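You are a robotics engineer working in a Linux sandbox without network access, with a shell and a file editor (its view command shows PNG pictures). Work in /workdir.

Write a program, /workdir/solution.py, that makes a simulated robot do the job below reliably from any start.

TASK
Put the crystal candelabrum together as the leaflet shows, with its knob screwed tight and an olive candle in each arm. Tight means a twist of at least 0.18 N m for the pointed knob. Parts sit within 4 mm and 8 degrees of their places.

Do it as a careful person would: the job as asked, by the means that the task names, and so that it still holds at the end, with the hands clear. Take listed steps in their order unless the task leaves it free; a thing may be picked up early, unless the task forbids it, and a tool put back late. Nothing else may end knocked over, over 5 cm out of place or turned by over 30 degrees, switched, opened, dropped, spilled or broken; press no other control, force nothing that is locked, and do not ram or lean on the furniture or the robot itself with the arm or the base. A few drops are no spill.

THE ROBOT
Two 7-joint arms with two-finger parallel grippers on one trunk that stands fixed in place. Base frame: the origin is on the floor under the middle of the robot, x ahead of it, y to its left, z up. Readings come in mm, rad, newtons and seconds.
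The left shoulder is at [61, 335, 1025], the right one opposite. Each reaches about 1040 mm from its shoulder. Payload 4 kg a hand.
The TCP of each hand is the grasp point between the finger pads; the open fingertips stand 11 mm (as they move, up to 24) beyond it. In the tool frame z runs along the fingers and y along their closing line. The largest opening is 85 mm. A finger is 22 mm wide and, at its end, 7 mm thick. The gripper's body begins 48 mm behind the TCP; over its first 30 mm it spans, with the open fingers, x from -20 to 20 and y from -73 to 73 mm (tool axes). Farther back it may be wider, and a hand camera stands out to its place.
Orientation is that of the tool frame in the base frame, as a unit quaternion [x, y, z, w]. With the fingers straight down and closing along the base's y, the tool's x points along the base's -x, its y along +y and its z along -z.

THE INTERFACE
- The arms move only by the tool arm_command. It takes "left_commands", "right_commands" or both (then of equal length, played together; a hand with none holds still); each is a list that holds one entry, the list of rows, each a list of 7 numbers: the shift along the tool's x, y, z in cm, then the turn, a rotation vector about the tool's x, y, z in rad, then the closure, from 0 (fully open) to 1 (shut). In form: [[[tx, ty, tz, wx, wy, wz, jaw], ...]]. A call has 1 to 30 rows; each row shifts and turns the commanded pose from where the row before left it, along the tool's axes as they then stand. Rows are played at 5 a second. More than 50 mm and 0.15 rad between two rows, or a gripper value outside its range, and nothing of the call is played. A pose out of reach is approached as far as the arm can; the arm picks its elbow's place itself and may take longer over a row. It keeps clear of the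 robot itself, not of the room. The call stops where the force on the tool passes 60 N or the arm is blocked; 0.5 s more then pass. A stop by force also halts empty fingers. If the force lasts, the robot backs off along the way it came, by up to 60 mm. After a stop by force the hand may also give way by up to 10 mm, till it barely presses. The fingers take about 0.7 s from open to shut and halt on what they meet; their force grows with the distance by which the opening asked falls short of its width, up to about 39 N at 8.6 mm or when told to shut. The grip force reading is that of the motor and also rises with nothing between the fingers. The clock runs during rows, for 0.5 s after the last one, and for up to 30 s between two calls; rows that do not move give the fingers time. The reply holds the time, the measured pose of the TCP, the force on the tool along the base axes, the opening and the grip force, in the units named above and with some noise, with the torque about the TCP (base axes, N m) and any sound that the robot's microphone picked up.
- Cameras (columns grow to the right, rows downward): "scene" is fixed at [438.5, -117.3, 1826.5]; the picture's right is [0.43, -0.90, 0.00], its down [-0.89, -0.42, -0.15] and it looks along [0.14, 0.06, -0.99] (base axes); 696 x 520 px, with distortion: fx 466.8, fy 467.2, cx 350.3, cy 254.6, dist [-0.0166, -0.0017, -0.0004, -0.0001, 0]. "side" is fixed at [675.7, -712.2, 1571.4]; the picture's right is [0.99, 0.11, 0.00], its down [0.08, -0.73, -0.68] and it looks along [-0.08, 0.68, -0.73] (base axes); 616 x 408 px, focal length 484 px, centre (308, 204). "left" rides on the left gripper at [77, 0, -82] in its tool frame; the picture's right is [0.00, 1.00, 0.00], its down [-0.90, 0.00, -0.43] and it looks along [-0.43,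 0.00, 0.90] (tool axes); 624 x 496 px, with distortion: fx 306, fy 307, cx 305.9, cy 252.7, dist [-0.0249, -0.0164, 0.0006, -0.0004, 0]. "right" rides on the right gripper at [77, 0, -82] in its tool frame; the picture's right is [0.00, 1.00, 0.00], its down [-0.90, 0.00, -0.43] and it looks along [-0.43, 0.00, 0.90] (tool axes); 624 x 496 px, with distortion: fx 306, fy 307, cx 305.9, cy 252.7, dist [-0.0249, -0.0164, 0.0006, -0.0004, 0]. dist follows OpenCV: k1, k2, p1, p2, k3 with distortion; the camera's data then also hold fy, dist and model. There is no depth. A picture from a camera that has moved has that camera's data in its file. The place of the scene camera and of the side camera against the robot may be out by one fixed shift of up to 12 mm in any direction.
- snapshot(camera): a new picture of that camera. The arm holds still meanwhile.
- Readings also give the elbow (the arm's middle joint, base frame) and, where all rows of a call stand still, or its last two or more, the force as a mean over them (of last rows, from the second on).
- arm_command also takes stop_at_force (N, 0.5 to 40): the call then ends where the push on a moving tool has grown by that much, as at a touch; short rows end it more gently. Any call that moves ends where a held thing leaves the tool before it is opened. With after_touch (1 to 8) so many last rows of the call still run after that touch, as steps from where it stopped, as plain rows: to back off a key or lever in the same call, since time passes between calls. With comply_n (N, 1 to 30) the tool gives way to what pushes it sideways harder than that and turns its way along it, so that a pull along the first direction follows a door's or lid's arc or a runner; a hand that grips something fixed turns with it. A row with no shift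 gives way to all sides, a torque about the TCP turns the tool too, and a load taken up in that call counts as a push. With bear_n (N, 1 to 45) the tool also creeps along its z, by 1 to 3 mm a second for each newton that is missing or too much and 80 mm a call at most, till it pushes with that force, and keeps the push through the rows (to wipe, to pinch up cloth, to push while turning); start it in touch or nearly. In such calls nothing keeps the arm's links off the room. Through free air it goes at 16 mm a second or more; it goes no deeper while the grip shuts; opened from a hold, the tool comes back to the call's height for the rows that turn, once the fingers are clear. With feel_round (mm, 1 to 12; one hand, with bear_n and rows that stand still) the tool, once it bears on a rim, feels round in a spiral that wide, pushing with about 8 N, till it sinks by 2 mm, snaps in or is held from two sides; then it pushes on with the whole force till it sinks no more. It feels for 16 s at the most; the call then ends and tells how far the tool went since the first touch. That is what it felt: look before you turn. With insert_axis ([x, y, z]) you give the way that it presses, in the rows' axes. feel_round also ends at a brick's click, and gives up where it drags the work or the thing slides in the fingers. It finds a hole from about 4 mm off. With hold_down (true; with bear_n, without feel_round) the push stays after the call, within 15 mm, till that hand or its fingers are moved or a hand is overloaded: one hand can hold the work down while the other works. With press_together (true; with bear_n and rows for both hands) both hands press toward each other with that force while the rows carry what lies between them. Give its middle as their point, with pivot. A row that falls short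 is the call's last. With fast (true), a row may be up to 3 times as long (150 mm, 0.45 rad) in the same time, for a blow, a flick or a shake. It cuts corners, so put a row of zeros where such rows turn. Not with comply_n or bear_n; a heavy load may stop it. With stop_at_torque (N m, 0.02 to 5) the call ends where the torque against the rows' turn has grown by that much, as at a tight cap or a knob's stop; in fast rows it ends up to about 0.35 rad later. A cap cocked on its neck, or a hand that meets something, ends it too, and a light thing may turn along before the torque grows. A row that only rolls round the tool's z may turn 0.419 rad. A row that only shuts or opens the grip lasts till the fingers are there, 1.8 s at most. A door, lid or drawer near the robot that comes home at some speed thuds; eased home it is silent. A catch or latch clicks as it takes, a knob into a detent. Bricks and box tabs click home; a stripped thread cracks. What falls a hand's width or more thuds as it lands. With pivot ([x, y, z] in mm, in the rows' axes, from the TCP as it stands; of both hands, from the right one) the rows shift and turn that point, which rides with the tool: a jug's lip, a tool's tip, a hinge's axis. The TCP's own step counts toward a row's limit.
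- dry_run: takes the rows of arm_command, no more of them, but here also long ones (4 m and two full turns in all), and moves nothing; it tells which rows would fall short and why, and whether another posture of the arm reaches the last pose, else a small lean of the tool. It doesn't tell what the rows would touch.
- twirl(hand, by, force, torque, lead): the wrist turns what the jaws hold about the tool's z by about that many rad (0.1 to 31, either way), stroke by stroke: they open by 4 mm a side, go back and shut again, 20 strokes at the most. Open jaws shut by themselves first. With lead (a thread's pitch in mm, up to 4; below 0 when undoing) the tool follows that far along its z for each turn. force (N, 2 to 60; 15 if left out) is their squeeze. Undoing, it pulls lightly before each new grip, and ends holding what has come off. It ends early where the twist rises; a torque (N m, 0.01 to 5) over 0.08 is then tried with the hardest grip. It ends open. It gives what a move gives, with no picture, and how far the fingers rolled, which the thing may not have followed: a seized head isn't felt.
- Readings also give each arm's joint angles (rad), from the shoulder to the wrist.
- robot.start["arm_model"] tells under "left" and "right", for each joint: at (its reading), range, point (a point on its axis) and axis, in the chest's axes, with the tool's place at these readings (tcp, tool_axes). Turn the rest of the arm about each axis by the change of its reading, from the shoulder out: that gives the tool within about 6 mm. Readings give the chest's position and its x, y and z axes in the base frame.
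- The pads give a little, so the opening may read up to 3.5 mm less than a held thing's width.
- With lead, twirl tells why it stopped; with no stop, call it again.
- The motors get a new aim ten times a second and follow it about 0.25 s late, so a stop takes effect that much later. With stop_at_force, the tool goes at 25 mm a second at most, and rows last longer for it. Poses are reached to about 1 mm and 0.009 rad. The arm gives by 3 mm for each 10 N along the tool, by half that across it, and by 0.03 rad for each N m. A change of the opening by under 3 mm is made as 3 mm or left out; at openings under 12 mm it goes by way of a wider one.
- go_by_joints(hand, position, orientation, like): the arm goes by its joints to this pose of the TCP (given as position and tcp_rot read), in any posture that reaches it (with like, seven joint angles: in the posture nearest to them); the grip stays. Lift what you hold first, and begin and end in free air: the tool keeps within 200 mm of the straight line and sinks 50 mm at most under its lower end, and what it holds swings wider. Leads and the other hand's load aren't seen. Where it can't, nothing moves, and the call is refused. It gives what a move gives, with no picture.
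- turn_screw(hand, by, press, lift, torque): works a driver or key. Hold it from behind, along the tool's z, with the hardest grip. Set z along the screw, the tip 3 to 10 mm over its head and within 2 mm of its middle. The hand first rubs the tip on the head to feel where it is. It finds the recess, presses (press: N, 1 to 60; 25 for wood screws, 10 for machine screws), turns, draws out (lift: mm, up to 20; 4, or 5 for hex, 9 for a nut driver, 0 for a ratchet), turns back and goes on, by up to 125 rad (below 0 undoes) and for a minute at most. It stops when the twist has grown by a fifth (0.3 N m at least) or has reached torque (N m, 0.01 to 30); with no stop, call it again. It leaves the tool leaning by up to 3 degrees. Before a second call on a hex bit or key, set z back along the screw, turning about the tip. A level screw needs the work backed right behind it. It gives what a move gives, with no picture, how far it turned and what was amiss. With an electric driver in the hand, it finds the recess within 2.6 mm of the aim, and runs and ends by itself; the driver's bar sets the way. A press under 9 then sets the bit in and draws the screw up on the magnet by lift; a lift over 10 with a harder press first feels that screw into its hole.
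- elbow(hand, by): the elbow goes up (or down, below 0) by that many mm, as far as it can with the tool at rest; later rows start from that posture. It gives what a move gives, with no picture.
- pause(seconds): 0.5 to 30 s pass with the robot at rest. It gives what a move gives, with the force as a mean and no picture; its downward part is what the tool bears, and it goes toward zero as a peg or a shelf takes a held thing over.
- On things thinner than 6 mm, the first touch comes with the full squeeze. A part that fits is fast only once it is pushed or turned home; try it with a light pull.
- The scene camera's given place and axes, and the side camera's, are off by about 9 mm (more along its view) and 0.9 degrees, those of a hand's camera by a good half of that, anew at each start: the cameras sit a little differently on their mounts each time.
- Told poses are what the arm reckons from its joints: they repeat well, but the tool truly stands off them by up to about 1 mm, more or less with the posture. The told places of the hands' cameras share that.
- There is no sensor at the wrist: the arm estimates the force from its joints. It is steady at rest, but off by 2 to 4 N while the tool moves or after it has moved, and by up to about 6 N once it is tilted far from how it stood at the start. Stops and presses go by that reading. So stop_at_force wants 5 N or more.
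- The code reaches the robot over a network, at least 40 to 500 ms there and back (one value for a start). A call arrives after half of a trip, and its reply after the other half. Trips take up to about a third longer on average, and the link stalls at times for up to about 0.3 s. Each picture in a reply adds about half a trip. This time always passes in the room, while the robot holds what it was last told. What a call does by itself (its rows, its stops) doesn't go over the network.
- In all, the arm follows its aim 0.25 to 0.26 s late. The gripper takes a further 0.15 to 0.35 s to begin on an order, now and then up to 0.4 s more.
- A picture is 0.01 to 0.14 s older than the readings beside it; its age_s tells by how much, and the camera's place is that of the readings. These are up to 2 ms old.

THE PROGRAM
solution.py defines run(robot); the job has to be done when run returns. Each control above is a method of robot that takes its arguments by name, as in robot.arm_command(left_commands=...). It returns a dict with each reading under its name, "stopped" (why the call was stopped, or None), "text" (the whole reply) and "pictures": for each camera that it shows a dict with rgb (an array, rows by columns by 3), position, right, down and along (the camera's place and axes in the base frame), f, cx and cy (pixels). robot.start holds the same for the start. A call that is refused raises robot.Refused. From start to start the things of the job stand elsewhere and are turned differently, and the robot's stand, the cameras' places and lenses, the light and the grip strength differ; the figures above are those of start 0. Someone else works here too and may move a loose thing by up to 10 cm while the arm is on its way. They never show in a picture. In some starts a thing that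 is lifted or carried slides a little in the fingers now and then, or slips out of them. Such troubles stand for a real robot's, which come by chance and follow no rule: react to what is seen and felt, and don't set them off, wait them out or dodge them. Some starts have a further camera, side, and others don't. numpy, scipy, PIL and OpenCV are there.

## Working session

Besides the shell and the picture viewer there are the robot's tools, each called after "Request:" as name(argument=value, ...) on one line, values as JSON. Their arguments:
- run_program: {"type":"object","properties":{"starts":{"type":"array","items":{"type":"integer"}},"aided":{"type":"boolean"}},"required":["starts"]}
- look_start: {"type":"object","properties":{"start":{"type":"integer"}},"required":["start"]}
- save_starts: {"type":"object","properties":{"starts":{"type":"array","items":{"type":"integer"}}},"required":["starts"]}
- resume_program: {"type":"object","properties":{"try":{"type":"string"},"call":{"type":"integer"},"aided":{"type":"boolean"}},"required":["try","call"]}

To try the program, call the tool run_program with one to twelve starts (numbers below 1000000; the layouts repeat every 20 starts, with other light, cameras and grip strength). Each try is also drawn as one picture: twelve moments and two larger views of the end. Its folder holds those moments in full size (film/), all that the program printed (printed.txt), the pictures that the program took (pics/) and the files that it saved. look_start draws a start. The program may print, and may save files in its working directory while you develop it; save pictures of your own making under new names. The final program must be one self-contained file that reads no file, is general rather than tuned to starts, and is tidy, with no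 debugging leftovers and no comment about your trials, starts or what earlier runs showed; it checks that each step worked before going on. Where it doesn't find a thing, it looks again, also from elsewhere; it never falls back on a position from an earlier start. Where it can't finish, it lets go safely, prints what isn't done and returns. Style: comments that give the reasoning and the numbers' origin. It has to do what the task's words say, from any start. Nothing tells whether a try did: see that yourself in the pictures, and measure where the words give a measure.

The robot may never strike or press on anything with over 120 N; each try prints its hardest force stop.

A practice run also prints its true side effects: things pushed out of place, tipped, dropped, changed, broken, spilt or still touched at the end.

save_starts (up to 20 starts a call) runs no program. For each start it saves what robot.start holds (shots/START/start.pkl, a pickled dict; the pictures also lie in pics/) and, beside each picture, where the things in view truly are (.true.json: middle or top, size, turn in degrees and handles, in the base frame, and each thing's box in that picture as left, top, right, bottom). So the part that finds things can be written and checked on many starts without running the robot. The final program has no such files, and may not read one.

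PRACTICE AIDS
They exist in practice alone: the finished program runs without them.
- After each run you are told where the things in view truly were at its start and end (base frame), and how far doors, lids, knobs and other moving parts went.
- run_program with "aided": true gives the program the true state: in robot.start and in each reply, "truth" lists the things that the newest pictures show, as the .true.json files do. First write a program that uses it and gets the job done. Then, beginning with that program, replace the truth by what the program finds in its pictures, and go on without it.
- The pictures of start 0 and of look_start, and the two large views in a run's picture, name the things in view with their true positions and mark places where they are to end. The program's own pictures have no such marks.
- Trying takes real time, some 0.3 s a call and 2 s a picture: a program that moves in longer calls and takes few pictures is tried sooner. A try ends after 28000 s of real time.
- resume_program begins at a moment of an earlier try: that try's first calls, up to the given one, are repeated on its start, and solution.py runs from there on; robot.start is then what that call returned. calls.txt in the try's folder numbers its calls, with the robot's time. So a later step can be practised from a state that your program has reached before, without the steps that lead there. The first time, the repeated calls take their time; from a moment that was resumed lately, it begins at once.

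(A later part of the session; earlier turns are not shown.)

```bash
cd /workdir; cat src/c_hand.py src/d_find.py
```

```text
# ---------------------------------------------------------------- moving a hand

DOWN = np.diag([-1.0, 1.0, -1.0, 1.0])
WRIST = 309.5  # from the TCP back to the middle of the wrist, in the arm's model
REACH = 722.0  # from the shoulder to the middle of the wrist: 735 mm with the elbow straight


class Mishap(Exception):
    """A step went wrong in a way that a new look and another attempt may mend."""


def tool_pose(xyz, yaw, tilt=0.0, lean=0.0):
    """Fingers down. At yaw 0 the camera is on the robot's side; a positive tilt raises it."""
    return pose(xyz, yaw, tilt, lean) @ DOWN


def tool_angles(T):
    """Yaw, tilt and lean of a pose of the tool."""
    return np.degrees([np.arctan2(-T[1, 0], -T[0, 0]), np.arcsin(np.clip(T[2, 0], -1, 1)),
                       np.arctan2(T[2, 1], -T[2, 2])])


class Hand:
    def __init__(self, robot, side):
        self.robot, self.side, self.sign = robot, side, 1 if side == "left" else -1
        self.shoulder = np.add(robot.start["chest position"], (61, 335 * self.sign, 0))
        self.offset = np.zeros(3)  # makes both arms' readings agree at the base; they differ by a millimetre or two
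        self.read(robot.start)
        self.asked_gap = FULL_GAP
        self.mount = self.told_mount = inverse(self.at) @ camera_pose(robot.start["pictures"][side])
        self.calibrated = False

    def read(self, reply):
        def own(name):
            return reply[f"{self.side}_{name}"]

        self.at = pose(own("position") + self.offset)
        self.at[:3, :3] = Rotation.from_quat(own("tcp_rot")).as_matrix()
        self.gap, self.torque = own("finger_gap"), np.array(own("wrist_torque"))
        # The last joint turns by less than a full circle, so its reading tells which way round the hand is wound.
        forearm = heading(self.at[:3, 3] - WRIST * self.at[:3, 2] - own("elbow"))
        self.winding = forearm + self.sign * (180 - np.degrees(own("joint angles")[6]))
        return reply["stopped"]

    def look(self):
        view = View(self, self.robot.snapshot(camera=self.side)["pictures"][self.side])
        self.at = view.tool.copy()  # the camera's axes are told more finely than the tool's
        return view

    def extension(self, T):
        return np.linalg.norm(T[:3, 3] - WRIST * T[:3, 2] - self.shoulder)

    def mid_yaw(self, T):
        """The yaw at which the last joint is in the middle of its range, near this pose."""
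        return heading(T[:3, 3] - WRIST * T[:3, 2] - self.shoulder) + self.sign * 175

    def angles(self, T):
        """Yaw, tilt and lean, with the yaw counted the way that the last joint can get there."""
        yaw, tilt, lean = tool_angles(T)
        middle = self.winding if T is self.at else self.mid_yaw(T)
        return np.array([middle + wrap(yaw - middle), tilt, lean])

    def strain(self, T):
        """0 for a pose that is easy to take, more near the arm's limits, and infinite beyond them."""
        reach, twist = self.extension(T), abs(self.angles(T)[0] - self.mid_yaw(T))
        if reach > REACH or twist > 155:
            return np.inf
        return 3 * ramp(reach, REACH - 35, REACH) + 3 * ramp(twist, 125, 155)

    def between(self, start, end, stride, turn=8.0):
        """Poses that lead from start to end in steps of at most so many mm and degrees."""
        a, b = (np.r_[T[:3, 3], self.angles(T)] for T in (start, end))
        if abs(wrap(b[3] - a[3])) < 10:  # a small correction never goes the long way round
            b[3] = a[3] + wrap(b[3] - a[3])
        count = int(np.ceil(max(np.linalg.norm(b[:3] - a[:3]) / stride, np.linalg.norm(b[3:] - a[3:]) / turn, 1)))
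        return [tool_pose(q[:3], *q[3:]) for q in np.linspace(a, b, count + 1)[1:]]

    def rows(self, poses):
        """Rows from the measured pose through these poses."""
        closure = float(np.clip(1 - self.asked_gap / FULL_GAP, 0, 1))
        changes = (inverse(a) @ b for a, b in zip([self.at] + poses, poses))
        return [[*(d[:3, 3] / 10).tolist(), *Rotation.from_matrix(d[:3, :3]).as_rotvec().tolist(), closure]
                for d in changes]

    def play(self, poses, **options):
        """Goes through the poses; returns why the robot stopped on the way, if it did."""
        rows = self.rows(poses)
        for i in range(0, len(rows), 30):
            stopped = self.read(self.robot.arm_command(**{f"{self.side}_commands": [rows[i:i + 30]]}, **options))
            if stopped:
                return stopped
        return None

    def move(self, *corners, stride=45.0):
        """Goes through free air by way of these poses. A row of rest at each keeps the arm from cutting the corner."""
        poses = []
        for start, end in zip((self.at, *corners), corners):
            poses += self.between(start, end, stride) + [end]
        stopped = self.play(poses + poses[-1:])
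        error = inverse(corners[-1]) @ self.at
        if stopped or np.linalg.norm(error[:3, 3]) > 8 or np.trace(error[:3, :3]) < 2.99:  # 8 mm, 6 degrees
            raise Mishap(stopped or f"the {self.side} hand fell short of its aim")

    def can_pass(self, corners):
        poses = [T for a, b in zip((self.at, *corners), corners) for T in self.between(a, b, 250, 60)]
        return "short" not in self.robot.dry_run(**{f"{self.side}_commands": [self.rows(poses)[:30]]})["text"]

    def push(self, poses, force):
        """Goes through the poses; tells whether a touch with this force ended the way."""
        stopped = self.play(poses, stop_at_force=force)
        if stopped and "left the tool" in stopped:
            raise Mishap(stopped)
        return bool(stopped)

    def feel(self, axis):
        """Presses along the axis and feels round for the way in."""
        self.play([self.at] * 2, bear_n=8, feel_round=3, insert_axis=(axis @ self.at[:3, :3]).tolist())

    def grip(self, gap):
        self.asked_gap = gap
        self.play([self.at])
        self.play([self.at])

    def holds(self, kind):
        return self.asked_gap == 0 and abs(self.gap - kind.width) < 3.5


# ---------------------------------------------------------------- finding things

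CELL = 3.0  # mm, of the grids on which things are searched
USUAL_FILL = {BRASS: 0.55, OLIVE: 0.43, GLASS: 0.28}  # what a part's pattern scores on the part itself
LEVELS = np.arange(3.0, 125, 7)  # heights over the mat at which colours are collected


@dataclass(eq=False)
class Thing:
    kind: Kind
    at: np.ndarray
    score: float = 1.0  # how clearly it was seen; 1 is usual

    @property
    def middle(self):
        return apply(self.at, self.kind.shape.middle)

    @property
    def solid(self):
        return self.kind.shape, self.at

    @property
    def on_stand(self):
        return self.kind.stand is not None and self.at[2, 2] > 0.8


def colour_grid(views, points):
    """The colours at these points in space, averaged over the pictures that show them."""
    total, seen = 0, 0
    for view in views:
        uv = view.project(points)
        total = total + np.concatenate([sample(view.colours[..., :3], uv), sample(view.colours[..., 3:], uv)], -1)
        seen = seen + sample(view.free, uv)
    return total / np.maximum(seen, min(2, len(views)))[..., None]


def turned(pattern, yaw):
    middle = (len(pattern) - 1) / 2
    return cv2.warpAffine(pattern, cv2.getRotationMatrix2D((middle, middle), yaw, 1), pattern.shape)


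def correlate(layers, patterns, yaw):
    return sum(cv2.filter2D(layer, -1, turned(pattern, yaw), borderType=cv2.BORDER_CONSTANT)
               for layer, pattern in zip(layers, patterns))


def find_base(views):
    """The rough pose of the base: a brass disc on a pale square on blue, at the height where all pictures agree."""
    xs, ys, offsets = np.arange(350, 1000, 5.0), np.arange(-550, 550, 5.0), np.arange(-100, 101, 5.0)
    cells = lattice(offsets, offsets)
    radius, side = np.linalg.norm(cells, axis=2), abs(cells).max(axis=2)
    patterns = [(m / m.sum() / 3).astype(np.float32) for m in (radius < 44, (radius > 47) & (side < 55),
                                                               (side > 57) & (side < 70))]
    best = 0.6, None  # the leaflet's drawings and the like reach 0.45
    for z in np.arange(600, 950, 5.0):
        colours = colour_grid(views, lattice(xs, ys, [z])[:, :, 0])
        for yaw in range(-45, 45, 10):
            score = correlate([colours[..., c] for c in (BRASS, PALE, BLUE)], patterns, yaw)
            i, j = np.unravel_index(score.argmax(), score.shape)
            if score[i, j] > best[0]:
                best = score[i, j], pose((xs[i], ys[j], z - 18), yaw)
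    return best[1]


@cache
def patterns_of(kind, rest):
    """For each of LEVELS that the part reaches: plus where it is, minus in a shell round it."""
    T = kind.rest(rest)
    corners = apply(T, kind.shape.corners)
    cells = np.ceil((np.linalg.norm(corners[:, :2], axis=1).max() + 10) / CELL)
    offsets = np.arange(-cells, cells + 1) * CELL
    points = lattice(offsets, offsets, LEVELS[LEVELS < corners[:, 2].max() + 1])
    depth = kind.shape.depth(apply(inverse(T), points.reshape(-1, 3))).reshape(points.shape[:3])
    inside, shell = depth > -2, (depth < -4) & (depth > -10)
    if kind is RING:  # only its rim shows
        radius = np.linalg.norm(points[..., :2], axis=-1)
        inside, shell = abs(radius - 21) < 4.5, abs(radius - 31) < 3.5
    inside, shell = (m / np.maximum(m.sum(axis=(0, 1)), 8) for m in (inside, shell))  # thin levels count as well
    return (inside / inside.sum() - shell / shell.sum()).astype(np.float32).transpose(2, 0, 1)


def edge_scores(views, shape, T, behind=(), shifts=np.zeros((1, 3))):
    """How well the pictures show the shape's edges when it stands at T plus each of these small shifts."""
    total, count = np.zeros(len(shifts)), 0
    middle = apply(T, shape.middle)
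    for view in views:
        _, uv, normals = view.edges(shape, inverse(view.camera) @ T, behind)
        moves = view.project(middle + shifts) - view.project(middle)
        if len(uv):
            total += view.edge_match(uv + moves[:, None], normals).sum(axis=1)
            count += len(uv)
    return total / max(count, 30)


def refine(views, shape, T, spread, frame, behind=()):
    """The pose near T at which the shape fits the pictures. It may shift along and turn about the frame's axes."""
    def moved(x):
        return frame @ step(x) @ inverse(frame) @ T

    items = [(v, shape, lambda x, to=inverse(v.camera): to @ moved(x), behind, True) for v in views]
    return moved(fit_edges(items, spread, (4, 3, 2, 2)))


def locate(views, shape, T, within, turn, spread, behind=()):
    """The shape's pose and edge score in the pictures, looked for within so many mm and degrees of T."""
    offsets = np.arange(-within, within + 0.1, 1.5)
    shifts = lattice(offsets, offsets, [0.0]).reshape(-1, 3)
    best = -np.inf, T
    for yaw in np.linspace(-turn, turn, 1 + 2 * int(np.ceil(turn / 5))):
        trial = about(apply(T, shape.middle), pose(yaw=yaw)) @ T
        scores = edge_scores(views, shape, trial, behind, shifts)
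        if scores.max() > best[0]:
            best = scores.max(), shifted(trial, shifts[scores.argmax()])
    T = refine(views, shape, best[1], spread, pose(T[:3, 3]), behind)
    return T, edge_scores(views, shape, T, behind)[0]


def locate_loose(views, kind, T, behind=()):
    """A loose part near T. One that lies on its side may rest on something, and a candle may lean in its block."""
    fallen = T[2, 2] < 0.8
    lean = 2.0 if fallen or kind is CANDLE else 0.0
    turn = 8 if fallen or kind.period > 45 else 0 if kind is CANDLE else kind.period / 2
    at, score = locate(views, kind.shape, T, 6, turn, [2, 2, 2 * fallen, lean, lean, 3 * bool(turn)], behind)
    return Thing(kind, at, score / kind.sharpness)


def calibrate(hand, views, base):
    """Fits the camera's mount and the base's pose together to pictures of the base from several sides.

    The told mount is off by up to 13 mm and 1 degree. A second round adds the finger pads, in the pictures where
    the light falls on their sides; that ties the camera to the fingertips within about 0.3 mm."""
    for reaches in ((16, 12, 8, 5, 3), (8, 5, 3, 2, 2)):
        def mount(x, start=hand.mount):
            return start @ step(x[:6])

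        def standing(x, start=base):
            return start @ step([*x[6:9], 0, 0, x[9]])

        items = [(v, BASE, lambda x, v=v: inverse(v.tool @ mount(x)) @ standing(x), (), True) for v in views]
        if hand.calibrated:
            items += [(v, PadSides(v.gap), lambda x: inverse(mount(x)), (), False)
                      for v in views if tool_angles(v.tool)[1] > 15]
        x = fit_edges(items, [5, 5, 8, 1, 1, 1, 10, 10, 10, 5], reaches)
        hand.mount, base, hand.calibrated = mount(x), standing(x), True
        for view in views:
            view.forget()
    if edge_scores(views, BASE, base)[0] < 0.55:  # a good fit scores 0.8
        raise Mishap(f"the {hand.side} camera's pictures of the base do not agree")
    return base


def find_mat(views, base):
    """The outline of the blue mat on which the base stands."""
    offsets = np.arange(-600, 600, 5.0)
    cells = lattice(base[0, 3] + offsets, base[1, 3] + offsets, [base[2, 3]])[:, :, 0]
    labels, _ = ndimage.label(colour_grid(views, cells)[..., BLUE] > 0.45)
    near = labels[(np.linalg.norm(cells - base[:3, 3], axis=2) < 130) & (labels > 0)]
    points = cells[labels == np.bincount(near).argmax()][:, :2]
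    return points[ConvexHull(points).vertices]


def closest(views, point, count):
    """The nearest pictures that show this point."""
    showing = [v for v in views if sample(v.free, v.project(point)[None])[0] > 0.5]
    return sorted(showing, key=lambda v: np.linalg.norm(v.camera[:3, 3] - point))[:count]


def overlap(shape, T, others):
    """Whether a good part of the shape lies inside the others, given as (shape, pose)."""
    points = apply(T, shape.filling)
    inside = np.zeros(len(points), bool)
    for other, at in others:
        if np.linalg.norm(at[:2, 3] - T[:2, 3]) < 200:
            inside |= other.depth(apply(inverse(at), points)) > -1
    return inside.mean() > 0.2


class Search:
    """Looks for loose parts in an area of the table, given as a convex outline."""

    def __init__(self, views, outline, level):
        self.views, self.level = views, level
        low, high = outline.min(axis=0), outline.max(axis=0)
        self.xs, self.ys = (np.arange(a - 60, b + 60, CELL) for a, b in zip(low, high))
        self.grid = colour_grid(views, lattice(self.xs, self.ys, level + LEVELS))
        self.area = np.zeros(self.grid.shape[:2], np.uint8)
        cv2.fillConvexPoly(self.area, ((outline - low + 60) / CELL)[:, ::-1].round().astype(np.int32), 1)

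    def candidates(self, kind, rest, count):
        """Poses at which the part's colour fills its shape best."""
        T = kind.rest(rest)
        yaws = np.arange(0, 360 if rest else kind.period if kind.period > 45 else 1, 10)
        layers = np.ascontiguousarray(self.grid[..., kind.colour].transpose(2, 0, 1))
        scores = np.array([correlate(layers, patterns_of(kind, rest), yaw) for yaw in yaws])
        best = scores.max(axis=0) * self.area
        peaks = np.argwhere((best == cv2.dilate(best, disc(4))) & (best > 0.08))
        for i, j in sorted(peaks, key=lambda p: -best[tuple(p)])[:count]:
            yield best[i, j], pose((self.xs[i], self.ys[j], self.level), yaws[scores[:, i, j].argmax()]) @ T

    def find(self, wanted, taken, stands, fallen):
        """Loose parts, as many of each kind as wanted at most, and the stands: those known and any more.

        The best matches are taken first, and no other may overlap them or what is taken already. Parts on stands
        come before the rest, so that their wooden blocks are not mistaken for brass."""
        found, stands = [], list(stands)
        for kind in (k for k in wanted if wanted[k]):
            others = taken if kind.stand else taken + stands
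            for rest in range(1 + len(kind.fallen) * fallen):
                trials = [c for c in self.candidates(kind, rest, 30) if not overlap(kind.shape, c[1], others)]
                for filled, T in trials[:wanted[kind] + 5]:
                    thing = locate_loose(closest(self.views, apply(T, kind.shape.middle), 4), kind, T)
                    thing.score *= filled / USUAL_FILL[kind.colour]
                    found.append(thing)
        things = []
        for thing in sorted(found, key=lambda t: (not (t.on_stand and t.score > 0.7), -t.score)):
            others = taken + [t.solid for t in things] + ([] if thing.on_stand else stands)
            if (thing.score > 0.45 and sum(t.kind is thing.kind for t in things) < wanted[thing.kind]
                    and not overlap(*thing.solid, others)):
                things.append(thing)
                stand = thing.kind.stand, pose((*thing.at[:2, 3], self.level))
                if thing.on_stand and not overlap(*stand, stands):
                    stands.append(stand)
        return things, stands
```

```bash
cd /workdir; cat src/e_plan.py src/f_bench.py
```

```text
# ---------------------------------------------------------------- planning

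class Relief:
    """A map of how high things stand on the table. The hand comes and goes from straight above, so this is all that
    it needs to keep clear of them."""

    CORNER, PITCH, SIZE = np.array([200.0, -700.0]), 2.0, (500, 700)

    def __init__(self, solids, level, mat):
        heights = np.zeros(self.SIZE, np.float32)
        pieces = [apply(at, solid) for shape, at in solids for solid in shape.solids]
        for piece in sorted(pieces, key=lambda p: p[:, 2].max()):
            cv2.fillConvexPoly(heights, cv2.convexHull(self.cells(piece)[:, ::-1].copy()), piece[:, 2].max() - level)
        # The leaflet leans back from just behind the mat.
        behind = self.CORNER[0] + self.PITCH * np.arange(self.SIZE[0]) - mat[:, 0].max() - 15
        heights = np.maximum(heights, np.clip(2.5 * behind, 0, 350)[:, None].astype(np.float32))
        self.widened = {margin: level + cv2.dilate(heights + (heights > 0) * np.float32(min(margin / 2, 5)),
                                                   disc(margin / self.PITCH)) for margin in (2, 8, 14, 22)}

    def cells(self, points):
        cells = ((points[:, :2] - self.CORNER) / self.PITCH).round().astype(np.int32)
        return np.clip(cells, 0, np.array(self.SIZE, np.int32) - 1)

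    def lift(self, points, margin):
        """How far the points would have to rise to be clear of everything, with this margin to the sides."""
        return (self.widened[margin][tuple(self.cells(points).T)] - points[:, 2]).max()

    def crowding(self, T, kind):
        """0 where the hand has room to open and shut on such a part, more where it is tight, infinite where it hits."""
        points = apply(T, np.vstack([gripper_points(kind.opening), gripper_points(kind.width)]))
        return next((cost for margin, cost in ((14, 0), (8, 1.5), (2, 6)) if self.lift(points, margin) < -0.5), np.inf)

    def route(self, hand, start, end, load=None):
        """The corners of a way up, across and down. The load is given as points in the tool's axes."""
        points = np.vstack([gripper_points(FULL_GAP)[::2], gripper_points(CANDLE.width)[::2]]
                           + ([] if load is None else [load]))
        height = max(T[2, 3] + self.lift(apply(T, points), 22) for T in [start] + hand.between(start, end, 20, 12))
        height += 10 if load is None else 22  # a load may slide down in the fingers
        return [shifted(T, (height - T[2, 3]) * UP) for T in (start, end) if T[2, 3] < height - 3] + [end]


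def grasp_of(thing, yaw, tilt, ground):
    """The tool's pose in the part's axes: the part 12 mm beyond the TCP, near the end of the pads, but with the
    fingertips no lower than the part allows and 1.5 mm over the ground at least."""
    kind = thing.kind
    tips = box((-11, 11), (-kind.width / 2, kind.width / 2), [fingertip(kind.width)])
    grasp = tool_pose(kind.hold, yaw, tilt) @ pose((0, 0, -12))
    grasp = shifted(grasp, UP * max(0, kind.floor - apply(grasp, tips)[:, 2].min()))
    return shifted(grasp, thing.at[2, :3] * max(0, ground + 1.5 - apply(thing.at @ grasp, tips)[:, 2].min()))


def is_upright(T):
    """Whether the fingers point downward, within 52 degrees, and stand side by side."""
    return T[2, 2] < -0.61 and abs(T[2, 1]) < 0.22


@dataclass(eq=False)
class Plan:
    hand: Hand
    thing: Thing
    grasp: np.ndarray  # the tool's pose in the part's axes
    turn: np.ndarray  # which of its like-looking turns the part gets at its place


def plans(bench, things, seat, rise, period):
    """Ways to bring one of the things to the seat from `rise` above it, the easiest first.

    Each is a hand, a pair of the part's faces, a tilt about the closing line, and a turn by some periods."""
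    kind, tilts = things[0].kind, np.arange(-135, 136, 5)
    yaws = kind.flat + 90 + np.arange(0, 360, min(kind.period, 180) * (2 if kind is CANDLE else 1))
    queue, order = [], itertools.count()

    @cache
    def cost_at_seat(hand, yaw, tilt):
        T = seat @ grasp_of(Thing(kind, seat), yaw, tilt, bench.level)
        cost = hand.strain(T) + hand.strain(shifted(T, rise * UP)) if is_upright(T) else np.inf
        if cost == np.inf:
            return cost
        lean = tool_angles(T)[1]
        if kind is CANDLE and seat[2, 2] > 0.8 and lean > 22:  # the camera would see the candle end-on
            cost += 30
        return cost + ((lean - kind.tilt) / 12) ** 2 + bench.relief(things[0] if len(things) == 1 else None).crowding(T, kind)

    for hand, thing, yaw, tilt in itertools.product(bench.hands, things, yaws, tilts):
        if is_upright(thing.at @ tool_pose((0, 0, 0), yaw, tilt)):
            grasp = grasp_of(thing, yaw, tilt, bench.level)
            pick = thing.at @ grasp
            cost = hand.strain(pick) + hand.strain(shifted(pick, 100 * UP)) + 2 * (hand is not bench.busy)
            for turn in np.arange(0, 360, period) if cost < np.inf else ():
                total = cost + cost_at_seat(hand, (yaw + turn) % 360, tilt)
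                if total < np.inf:
                    there = hand.angles(seat @ pose(yaw=turn) @ grasp)[0]
                    total += np.abs(np.diff([hand.angles(hand.at)[0], hand.angles(pick)[0], there])).sum() / 150
                    heapq.heappush(queue, (total, next(order), False, Plan(hand, thing, grasp, pose(yaw=turn))))
    crowding = {}
    while queue:
        cost, _, complete, plan = heapq.heappop(queue)
        if complete:
            yield plan
            continue
        if id(plan.grasp) not in crowding:
            crowding[id(plan.grasp)] = bench.relief(plan.thing).crowding(plan.thing.at @ plan.grasp, kind)
        if crowding[id(plan.grasp)] < np.inf:
            heapq.heappush(queue, (cost + crowding[id(plan.grasp)], next(order), True, plan))


# ---------------------------------------------------------------- what is where

# Poses for looking, for the left hand; the right hand's mirror them. x, y, z, yaw, tilt.
FIRST_LOOKS = ((520, 200, 1060, 180, 30), (560, 130, 1100, 150, 45), (480, 340, 1060, 200, 20))  # from the robot
ROUND_BASE = ((15, 210, 255, 270, -20), (0, 150, 215, 225, 0), (85, 250, 255, 160, 25), (-5, 200, 255, 90, 25))
OTHER_PLACES = ((0, 0), (60, 70), (-30, -70), (90, -60), (-20, 110))  # shifts of ROUND_BASE for further looks
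PARKED = (400, 400, 1060, 100, 10)


def mirrored(hand, x, y, z, yaw, tilt):
    return tool_pose((x, hand.sign * y, z), hand.sign * yaw, tilt)


class Bench:
    """The two hands, and what they know of the things on the table."""

    def __init__(self, robot):
        self.hands = [Hand(robot, "right"), Hand(robot, "left")]
        self.busy = None  # the hand that is over the table
        self.base = self.mat = self.level = None
        self.loose, self.placed, self.stands, self.views = [], [], [], []
        self.places = itertools.cycle(OTHER_PLACES)
        self.reliefs = {}

    def solids(self, without=None):
        return [(BASE, self.base)] + self.stands + [t.solid for t in self.loose + self.placed if t is not without]

    def relief(self, without=None):
        solids = self.solids(without)
        key = b"".join(at.tobytes() for _, at in solids)
        if key not in self.reliefs:
            self.reliefs = dict(list(self.reliefs.items())[-6:]) | {key: Relief(solids, self.level, self.mat)}
        return self.reliefs[key]

    def travel(self, hand, to, load=None):
        hand.move(*([to] if self.mat is None else self.relief().route(hand, hand.at, to, load)))

    def use(self, hand):
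        """Gets the other hand out of this one's way."""
        for other in self.hands:
            parked = mirrored(other, *PARKED)
            if other is not hand and np.linalg.norm(other.at[:3, 3] - parked[:3, 3]) > 20:
                self.travel(other, parked)
        self.busy = hand

    def look_round(self, hand, shift):
        """Pictures of this hand's half of the table, each with the base in it."""
        self.use(hand)
        hand.asked_gap, views = FULL_GAP, []
        poses = [shifted(mirrored(hand, x + shift[0], y + shift[1], *rest), self.base[:3, 3])
                 for x, y, *rest in ROUND_BASE]
        for T in sorted(poses, key=lambda T: abs(hand.angles(T)[0]), reverse=abs(hand.angles(hand.at)[0]) > 170):
            if self.mat is not None:
                T = shifted(T, UP * max(0, self.relief().lift(apply(T, gripper_points(FULL_GAP)), 22) + 12))
            if hand.strain(T) < np.inf:
                self.travel(hand, T)
                views.append(hand.look())
        return views

    def explore(self):
        """Finds the base, calibrates both cameras on it, and finds the mat and the parts."""
        for place in FIRST_LOOKS:
            for hand in self.hands:
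                hand.move(mirrored(hand, *place))
                self.views.append(hand.look())
            self.base = find_base(self.views[-4:])
            if self.base is not None:
                break
        else:
            raise Mishap("the base is nowhere to be seen")
        seen = []
        for hand in self.hands:
            for attempt, shift in enumerate(OTHER_PLACES[:3]):
                self.views += self.look_round(hand, shift)
                try:
                    seen.append(calibrate(hand, [v for v in self.views if v.hand is hand], self.base))
                    break
                except Mishap:
                    hand.mount, hand.calibrated = hand.told_mount, False
                    if attempt == 2:
                        raise
        yaws = [heading(T[:, 0]) for T in seen]
        self.base = pose((seen[0][:3, 3] + seen[1][:3, 3]) / 2, yaws[0] + wrap(yaws[1] - yaws[0], 90) / 2)
        for hand, T in zip(self.hands, seen):
            hand.offset = self.base[:3, 3] - T[:3, 3]
            hand.at = shifted(hand.at, hand.offset)
        for view in self.views:
            view.tool = shifted(view.tool, view.hand.offset)
        self.level, self.mat = self.base[2, 3], find_mat(self.views, self.base)
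        next(self.places)
        self.take_stock(fallen=False)
        if any(self.missing(kind) for kind in KINDS):
            self.survey()

    def missing(self, kind):
        return kind.count - sum(t.kind is kind for t in self.loose + self.placed)

    def take_stock(self, fallen):
        self.loose = []
        self.loose, self.stands = Search(self.views, self.mat, self.level).find(
            {kind: self.missing(kind) for kind in KINDS}, [(BASE, self.base)] + [t.solid for t in self.placed],
            self.stands, fallen)

    def survey(self):
        """Looks at the whole table again, from other places than the last time, and finds the loose parts anew."""
        shift = next(self.places)
        hands = sorted(self.hands, key=lambda hand: hand is not self.busy)
        self.views = [view for hand in hands for view in self.look_round(hand, shift)]
        self.take_stock(fallen=True)
```

```bash
cd /workdir; cat src/g_job.py; cat my/hook.py; cat my/build.sh
```

```text
# ---------------------------------------------------------------- moving one part

HOVER = 25.0  # mm between a carried part and what it goes onto, till a picture has shown whether it has slid


@dataclass(eq=False)
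class Guide:
    """What the camera sees of a place: the base, the hub or a cup."""
    shape: Shape
    at: np.ndarray
    play: float  # mm by which it may stand off
    twist: float = 0.0  # and degrees


@dataclass(eq=False)
class Slot:
    kind: Kind
    guide: Guide
    offset: np.ndarray  # the seated part's pose in the guide's axes

    @property
    def seat(self):
        return self.guide.at @ self.offset


class Carry:
    """One part on its way from the table to its place."""

    def __init__(self, bench, plan):
        self.bench, self.plan = bench, plan
        self.hand, self.thing, self.kind = plan.hand, plan.thing, plan.thing.kind
        self.held = inverse(plan.grasp)  # the part's pose in the tool's axes

    @property
    def part(self):
        return self.hand.at @ self.held

    @property
    def load(self):
        return apply(self.held, self.kind.shape.points)

    def tool_over(self, seat, height):
        return seat @ pose((0, 0, height)) @ self.plan.turn @ inverse(self.held)

    def over_thing(self):
        """Where the hand stops for a last look, with the fingers still clear of the part."""
        pick = self.thing.at @ self.plan.grasp
        top = apply(self.thing.at, self.kind.shape.corners)[:, 2].max()
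        return shifted(pick, UP * max(50, top + 35 - pick[2, 3]))

    def is_possible(self, seat, rise):
        """Asks the robot whether the arm can go the whole way."""
        hand, relief, pick = self.hand, self.bench.relief(self.thing), self.thing.at @ self.plan.grasp
        return hand.can_pass(self.bench.relief().route(hand, hand.at, self.over_thing()) + [pick]
                             + relief.route(hand, pick, self.tool_over(seat, rise), self.load)
                             + [self.tool_over(seat, -4)])

    def take(self):
        hand, thing, kind = self.hand, self.thing, self.kind
        self.bench.use(hand)
        hand.asked_gap = kind.opening
        self.bench.travel(hand, self.over_thing())
        seen = locate_loose([hand.look()], kind, thing.at, self.bench.solids(thing))
        if seen.score < 0.5:
            raise Mishap(f"the {kind.name} is not where it was")
        thing.at = seen.at
        pick = thing.at @ self.plan.grasp
        if hand.push(hand.between(hand.at, pick, 5), 15) and hand.at[2, 3] > pick[2, 3] + 3:
            raise Mishap(f"the fingers met something on their way to the {kind.name}")
        before = hand.at
        hand.grip(0)
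        if not hand.holds(kind):
            raise Mishap(f"the fingers closed to {hand.gap} mm, which is not the {kind.name}")
        # The pads centre the part between them and square it; along them it stays as it was seen.
        off = apply(inverse(before) @ thing.at, kind.hold) - apply(self.held, kind.hold)
        self.held = shifted(self.held, off * (1, 0, 1))
        self.bench.loose.remove(thing)
        hand.move(shifted(hand.at, 24 * UP), stride=8)  # gently off its pin or out of its block

    def sight(self, guide, slides=(0,)):
        """Measures in one picture how the part sits in the fingers and where its guide stands."""
        if not self.hand.holds(self.kind):
            raise Mishap(f"the {self.kind.name} is no longer in the fingers")
        views, shape = [self.hand.look()], self.kind.shape
        trials = [shifted(self.part, -slide * UP) for slide in slides]
        part = max(trials, key=lambda T: edge_scores(views, shape, T)[0] + 0.04 * np.array_equal(T, self.part))
        # Between the pads it can shift along them and pitch, but hardly do anything else.
        frame = pose(apply(part, self.kind.hold), tool_angles(self.hand.at)[0])
        part = refine(views, shape, part, [0.5, 0.3, 1.0, 0.3, 0.7, 0.3], frame)
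        self.held = inverse(self.hand.at) @ part
        behind = [(shape, part)] + [t.solid for t in self.bench.placed if not overlap(guide.shape, guide.at, [t.solid])]
        at, score = locate(views, guide.shape, guide.at, guide.play, guide.twist,
                           [1, 1, 0, 0, 0, guide.twist / 2], behind)
        if score > 0.25:
            guide.at = at

    def offset_from(self, seat):
        """Where the part's underside is, in the axes of its seat."""
        return apply(inverse(seat), self.part[:3, 3])

    def aim(self, seat, height):
        """Brings the part over its seat. The joints stick by about 0.4 mm, so the readings are checked."""
        self.hand.move(self.tool_over(seat, height), stride=15)
        for _ in range(2):
            error = self.offset_from(seat) * (1, 1, 0)
            if np.linalg.norm(error) > 0.35:
                self.hand.move(shifted(self.hand.at, -seat[:3, :3] @ error))

    def lower(self, seat, force, end=-5.0):
        """Slides the part down toward its seat till it touches; slowly where a touch is likely."""
        mouth, height, poses = self.kind.travel, self.offset_from(seat)[2], [self.hand.at]
        while height > end:
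            stride = 1.5 if height > mouth - 3 else 2.0 if height < 9 else 5.0
            height -= stride
            poses.append(shifted(poses[-1], -stride * seat[:3, 2]))
        return len(poses) > 1 and self.hand.push(poses[1:], force)

    def settle(self, seat):
        """Lowers the part as far as it goes, and returns how far above its seat it has stopped."""
        if not self.lower(seat, 6) and not self.lower(seat, 6, end=-12):
            raise Mishap(f"the {self.kind.name} met nothing at its place")
        if 2.5 < self.offset_from(seat)[2] < self.kind.travel - 5:  # it has gone in: that was only friction
            self.lower(seat, 10)
        return self.offset_from(seat)[2]

    def insert(self, slot):
        hand, kind = self.hand, self.kind
        self.bench.travel(hand, self.tool_over(slot.seat, kind.travel + HOVER), self.load)
        for attempt in range(8 if kind is CANDLE else 4):
            self.sight(slot.guide, (0, *np.arange(-6, 25, 2)) if attempt % 2 == 0 else (0,))
            self.aim(slot.seat, kind.travel + 4)
            if kind is CANDLE:
                self.sight(slot.guide)
                self.aim(slot.seat, kind.travel + 3)
            short = self.settle(slot.seat)
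            if short > 2.5 and kind is not CANDLE:
                hand.feel(-slot.seat[:3, 2])
                short = self.settle(slot.seat) if self.offset_from(slot.seat)[2] > 2.5 else 0
            if short < min(kind.travel / 2, 10) and hand.holds(kind):
                return
            hand.move(self.tool_over(slot.seat, kind.travel + 10), stride=8)
        raise Mishap(f"the {kind.name} does not go into its place")

    def let_go(self):
        self.hand.grip(self.kind.opening)
        top = apply(self.part, self.kind.shape.corners)[:, 2].max()
        self.hand.move(shifted(self.hand.at, UP * max(50, top + 35 - self.hand.at[2, 3])), stride=20)

    def lay_down(self, at):
        """Sets the part down on the table, at this pose."""
        self.bench.travel(self.hand, shifted(at @ inverse(self.held), 30 * UP), self.load)
        self.hand.push(self.hand.between(self.hand.at, shifted(self.hand.at, -34 * UP), 2.5), 6)
        self.thing.at = self.part
        self.bench.loose.append(self.thing)
        self.let_go()


# ---------------------------------------------------------------- the job

class Job:
    def __init__(self, robot):
        self.robot, self.bench = robot, Bench(robot)
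        self.carry = None

    def choose(self, things, seat, rise, period):
        for plan in itertools.islice(plans(self.bench, things, seat, rise, period), 40):
            carry = Carry(self.bench, plan)
            if carry.is_possible(seat, rise):
                return carry
        return None

    def turn_over(self, things, slot):
        """Lays a fallen part down anew, where and how the hand can take it at a slant and stand it up."""
        bench, kind = self.bench, slot.kind
        for thing in (t for t in things if t.at[2, 2] < 0.8):
            spots = lattice(*[np.arange(a + 50, b - 49, 35) for a, b in zip(bench.mat.min(0), bench.mat.max(0))])
            for spot in sorted(spots.reshape(-1, 2), key=lambda p: np.linalg.norm(p - thing.middle[:2])):
                for yaw in range(0, 360, 45):
                    rest = 1 + np.argmax([T[2, :3] @ thing.at[2, :3] for T in kind.fallen])
                    at = pose((*spot, bench.level), yaw) @ kind.rest(rest)
                    outline = apply(at, kind.shape.points) * (1, 1, 0) + (bench.level + 1) * UP
                    if bench.relief(thing).lift(outline, 22) > 0 or at[0, 2] > -0.5:
                        continue
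                    if next(plans(bench, [Thing(kind, at)], slot.seat, kind.travel + HOVER, kind.period), None):
                        self.carry = self.choose([thing], at, 30, 360)
                        if self.carry:
                            self.carry.take()
                            self.carry.lay_down(at)
                            return

    def bring(self, slot):
        """Takes the handiest part of the slot's kind and seats it there."""
        kind = slot.kind
        for last in (False, True):
            things = [t for t in self.bench.loose if t.kind is kind]
            if not things:
                raise Mishap(f"no loose {kind.name} is to be seen")
            self.carry = self.choose(things, slot.seat, kind.travel + HOVER, kind.period)
            if self.carry:
                break
            if last:
                raise Mishap(f"no {kind.name} can be taken as it lies")
            self.turn_over(things, slot)
        self.carry.take()
        self.carry.insert(slot)

    def rescue(self):
        """After a mishap: a part that is still held goes back, and the hand opens and rises."""
        carry, hand = self.carry, self.bench.busy
        self.carry = None
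        if carry and hand.holds(carry.kind):
            try:
                return carry.lay_down(carry.thing.at)
            except Mishap as mishap:
                print("while putting it back:", mishap)
        if hand.asked_gap == 0:
            hand.grip(min(hand.gap + 25, FULL_GAP))
        hand.play(hand.between(hand.at, shifted(hand.at, 60 * UP), 15))

    def shows(self, views, thing):
        """Whether the pictures show this part within 3 mm of where it belongs."""
        kind, behind = thing.kind, self.bench.solids(thing)
        turn = kind.period / 2 if kind in (KNOB, RING) else 0
        at, score = locate(views, kind.shape, thing.at, 3, turn, [1, 1, 0, 0, 0, 1], behind)
        return score > 0.45 * kind.sharpness and np.linalg.norm(at[:3, 3] - thing.at[:3, 3]) < 3.5

    def tighten(self, knob):
        """Screws the knob down till the twist is half as much again as the 0.18 N m asked for."""
        bench, hand = self.bench, self.bench.busy
        if not hand.holds(KNOB) or hand.at[2, 2] > -0.999:  # twirling needs the fingers straight over it
            hand.grip(KNOB.opening)
            grasps = [knob.at @ grasp_of(knob, yaw, 0, bench.level) for yaw in range(15, 360, 30)]
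            grasp = min(grasps, key=lambda T: abs(hand.angles(T)[0] - hand.mid_yaw(T)))
            bench.travel(hand, shifted(grasp, 50 * UP))
            hand.push(hand.between(hand.at, grasp, 4), 10)
        height, stops = hand.at[2, 3], 0
        for _ in range(8):
            stopped = hand.read(self.robot.twirl(hand=hand.side, by=31, force=20, torque=0.27, lead=1.0))
            stops = stops + 1 if stopped and "torque asked" in stopped else 0
            # The thread is 6 mm long. A stop well before its end counts only if it comes again.
            if stops > (0 if hand.at[2, 3] < height - 4.5 else 2):
                knob.at = pose((*knob.at[:2, 3], bench.level + 146), tool_angles(hand.at)[0] + KNOB.flat)
                return
        raise Mishap("the knob does not get tight")

    def fill(self, slot):
        """Puts a part into the slot, and returns it."""
        bench, kind, seated = self.bench, slot.kind, False
        for attempt in range(6):
            try:
                if attempt:
                    bench.survey()
                    # A part that is nowhere else may have dropped into its place.
                    thing = Thing(kind, slot.seat @ (self.turn if seated else pose()))
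                    if bench.missing(kind) and (seated or self.shows(closest(bench.views, thing.middle, 4), thing)):
                        bench.placed.append(thing)
                        if kind is KNOB:
                            self.tighten(thing)
                        return thing
                seated = False
                self.bring(slot)
                carry, self.turn, seated = self.carry, self.carry.plan.turn, True
                thing = Thing(kind, slot.seat @ self.turn @ pose(pitch=2 * (kind is ARM)))  # an arm sags by 2 degrees
                self.carry = None
                if kind is KNOB:
                    self.tighten(thing)
                carry.let_go()
                if not self.shows([carry.hand.look()], thing):
                    raise Mishap(f"the {kind.name} does not show in its place")
                bench.placed.append(thing)
                return thing
            except Mishap as mishap:
                print(f"{kind.name}: {mishap}")
                self.rescue()
        raise Mishap(f"gave up on the {kind.name}")

    def fill_all(self, slots):
        """Fills like slots, beginning on the far side, so that no part is carried over a filled one."""
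        parts = [t.middle for t in self.bench.loose if t.kind is slots[0].kind] or [np.zeros(3)]
        return [self.fill(slot)
                for slot in sorted(slots, key=lambda s: -np.linalg.norm(s.seat[:3, 3] - np.mean(parts, axis=0)))]

    def build(self):
        self.bench.explore()
        base = Guide(BASE, self.bench.base, play=0)
        # The heights follow from the dome's top and the parts' lengths; the knob first sits 6 mm higher, on its thread.
        stack = {kind: self.fill(Slot(kind, base, pose((0, 0, height))))
                 for kind, height in ((LARGE_BEAD, 36), (HUB, 88), (SMALL_BEAD, 110), (KNOB, 152))}
        hub = Guide(HUB.shape, stack[HUB].at, play=1.5, twist=4)
        arms = self.fill_all([Slot(ARM, hub, pose(yaw=yaw) @ pose((SLOT_RADIUS, 0, 22 - ARM.travel)))
                              for yaw in (0, 90, 180, 270)])
        cups = [Guide(CUP, arm.at @ pose((CUP_RADIUS, 0, 0)), play=4.5) for arm in arms]
        self.fill_all([Slot(RING, cup, pose((0, 0, FLANGE))) for cup in cups])
        self.fill_all([Slot(CANDLE, cup, pose((0, 0, CUP_FLOOR))) for cup in cups])


def run(robot):
    job = Job(robot)
    try:
        job.build()
        print("done: the candelabrum is together")
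    except Mishap as mishap:
        left = {kind.name: kind.count - sum(t.kind is kind for t in job.bench.placed) for kind in KINDS}
        print(f"stopped: {mishap}; not in place:", ", ".join(f"{n} {name}" for name, n in left.items() if n))
    job.bench.use(None)


# ---- practice logging
import pickle, time as _time, traceback
np.set_printoptions(suppress=True, precision=1, linewidth=200)
LOG = open('log.txt', 'w'); REC = []; ST = {'t': 0, 'n': 0, 'pic': 0, 'rep': None}
def log(*a): print('%4d %5.0f' % (ST['n'], ST['t']), *a, file=LOG, flush=True)
class Spy:
    def __init__(s, r): s.r = r; s.start = r.start; s.Refused = r.Refused; ST['t'] = r.start.get('time', 0)
    def __getattr__(s, name):
        def f(**kw):
            rep = getattr(s.r, name)(**kw); ST['n'] += 1; ST['t'] = rep.get('time', ST['t'])
            if name not in ('snapshot', 'dry_run'): ST['rep'] = rep
            if name == 'dry_run':
                if 'short' in rep['text']: log('   dry', rep['text'][:120])
            elif name != 'snapshot':
                extra = [l for l in rep['text'].split('\n') if not l.startswith(('left', 'right', 'time', 'chest', 'stopped', 'truth'))]
                if (rep['stopped'] and 'stop_at_force' not in kw) or extra: log('   !', name, rep['stopped'], str(extra)[:300])
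            return rep
        return f
def _wrap(cls, name, after):
    old = getattr(cls, name)
    def new(self, *a, **k):
        t = _time.process_time(); out = old(self, *a, **k); after(self, out, _time.process_time() - t, *a, **k); return out
    setattr(cls, name, new)
def ang(T): return Rotation.from_matrix(T[:3, :3]).as_euler('ZYX', degrees=True)
def F(h): return np.array(ST['rep'][h.side + '_force'])
def j7(h): return round(np.degrees(ST['rep'][h.side + '_joint angles'][6]))
def _look(h, v, t):
    ST['pic'] += 1; ST['view'] = v
    REC.append(dict(n=ST['n'], side=h.side, tool=v.tool.copy(), gap=v.gap, mount=h.mount, told=h.told_mount, items=[], tag=''))
    v.rec = REC[-1]
def note(tag, *items):
    REC[-1]['tag'] += tag + ' '; REC[-1]['items'] += [(n, T.copy()) for n, T in items]
def gname(g): return 'base' if g.shape is BASE else 'cup' if g.shape is CUP else 'hub'
_wrap(Hand, 'look', _look)
def _stock(b, out, t, fallen):
    log('stock %.1fs' % t, 'base', b.base[:3, 3], round(heading(b.base[:, 0]), 2), 'off', b.hands[0].offset, 'mat', b.mat.min(0), b.mat.max(0), 'missing', {k.name: b.missing(k) for k in KINDS if b.missing(k)})
    log('     ', '; '.join('%s %s %s s%.2f' % (x.kind.name, x.middle.round(), 'LYING' if x.at[2, 2] < .8 else '', x.score) for x in b.loose))
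    for v in b.views: v.rec.update(tool=v.tool.copy(), mount=v.hand.mount, tag='survey', items=[(x.kind.name, x.at.copy()) for x in b.loose + b.placed] + [('base', b.base)])
_wrap(Bench, 'take_stock', _stock)
def _choose(j, c, t, things, seat, rise, period):
    if c: log('PLAN %.1fs' % t, c.kind.name, c.hand.side, 'from', c.thing.middle.round(), c.hand.angles(c.thing.at @ c.plan.grasp), 'to', seat[:3, 3].round(), c.hand.angles(c.tool_over(seat, 0)))
    else: log('NO PLAN %.1fs' % t, things[0].kind.name)
_wrap(Job, 'choose', _choose)
_ll = locate_loose
def locate_loose(views, kind, T, behind=()):
    x = _ll(views, kind, T, behind)
    if len(behind): note('pre', (kind.name, x.at)); log('  pre d', x.at[:3, 3] - T[:3, 3], ang(x.at), 's%.2f' % x.score, 'j7', j7(views[0].hand))
    return x
_wrap(Carry, 'take', lambda c, o, t: log('  took gap', c.hand.gap, 'grip', ST['rep'][c.hand.side + '_gripper_force'], 'held', (c.held @ c.plan.grasp)[:3, 3]))
_sight = Carry.sight
def sight(c, guide, *a, **k):
    g0, p0 = guide.at, c.held; out = _sight(c, guide, *a, **k); v = ST['view']; p0 = c.hand.at @ p0
    note('sight', (c.kind.name, c.part), (gname(guide), guide.at))
    log('  sight part d', c.part[:3, 3] - p0[:3, 3], ang(c.part @ inverse(p0)), 's%.2f' % edge_scores([v], c.kind.shape, c.part)[0], 'guide d', guide.at[:3, 3] - g0[:3, 3], 'yaw %.1f' % heading(guide.at[:, 0]),
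        's%.2f' % edge_scores([v], guide.shape, guide.at, [(c.kind.shape, c.part)])[0], 'j7', j7(c.hand))
    return out
Carry.sight = sight
_wrap(Carry, 'aim', lambda c, o, t, seat, *a, **k: log('  aim', c.offset_from(seat)))
_wrap(Carry, 'lower', lambda c, o, t, seat, *a, **k: log('  lower', o, c.offset_from(seat), 'F', F(c.hand)))
_wrap(Hand, 'feel', lambda h, o, t, *a: log('  feel', h.at[:3, 3], F(h)))
_loc = locate
def locate(*a, **k):
    ST['loc'] = _loc(*a, **k); return ST['loc']
def _shows(j, o, t, views, thing):
    note('placed', (thing.kind.name, ST['loc'][0])); log('  shows', o, ST['loc'][0][:3, 3] - thing.at[:3, 3], 's%.2f' % (ST['loc'][1] / thing.kind.sharpness))
_wrap(Job, 'shows', _shows)
_wrap(Job, 'tighten', lambda j, o, t, k: log('  tight', j.bench.busy.at[:3, 3]))
_rescue = Job.rescue
def rescue(j):
    log('MISHAP', traceback.format_exc().strip().split('\n')[-1]); return _rescue(j)
Job.rescue = rescue
_fill = Job.fill
def fill(j, slot):
    with open('state_%03d.pkl' % ST['n'], 'wb') as f:
        b = j.bench; pickle.dump(dict(kind=slot.kind.name, base=b.base, mat=b.mat, hands=[(h.told_mount, h.mount, h.offset) for h in b.hands], busy=b.hands.index(b.busy),
            loose=[(x.kind.name, x.at) for x in b.loose], placed=[(x.kind.name, x.at) for x in b.placed], stands=[T for _, T in b.stands]), f)
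    return _fill(j, slot)
Job.fill = fill
_run = run
def run(robot):
    try: _run(Spy(robot))
    finally:
        pickle.dump(REC, open('rec.pkl', 'wb')); log('end')
#!/bin/bash
cd /workdir; if [ "$1" = final ]; then cat src/[a-z]_*.py > solution.py; else cat src/[a-z]_*.py my/hook.py "${@:2}" > solution.py; fi; python3 -c "import solution" && wc -l solution.py
```

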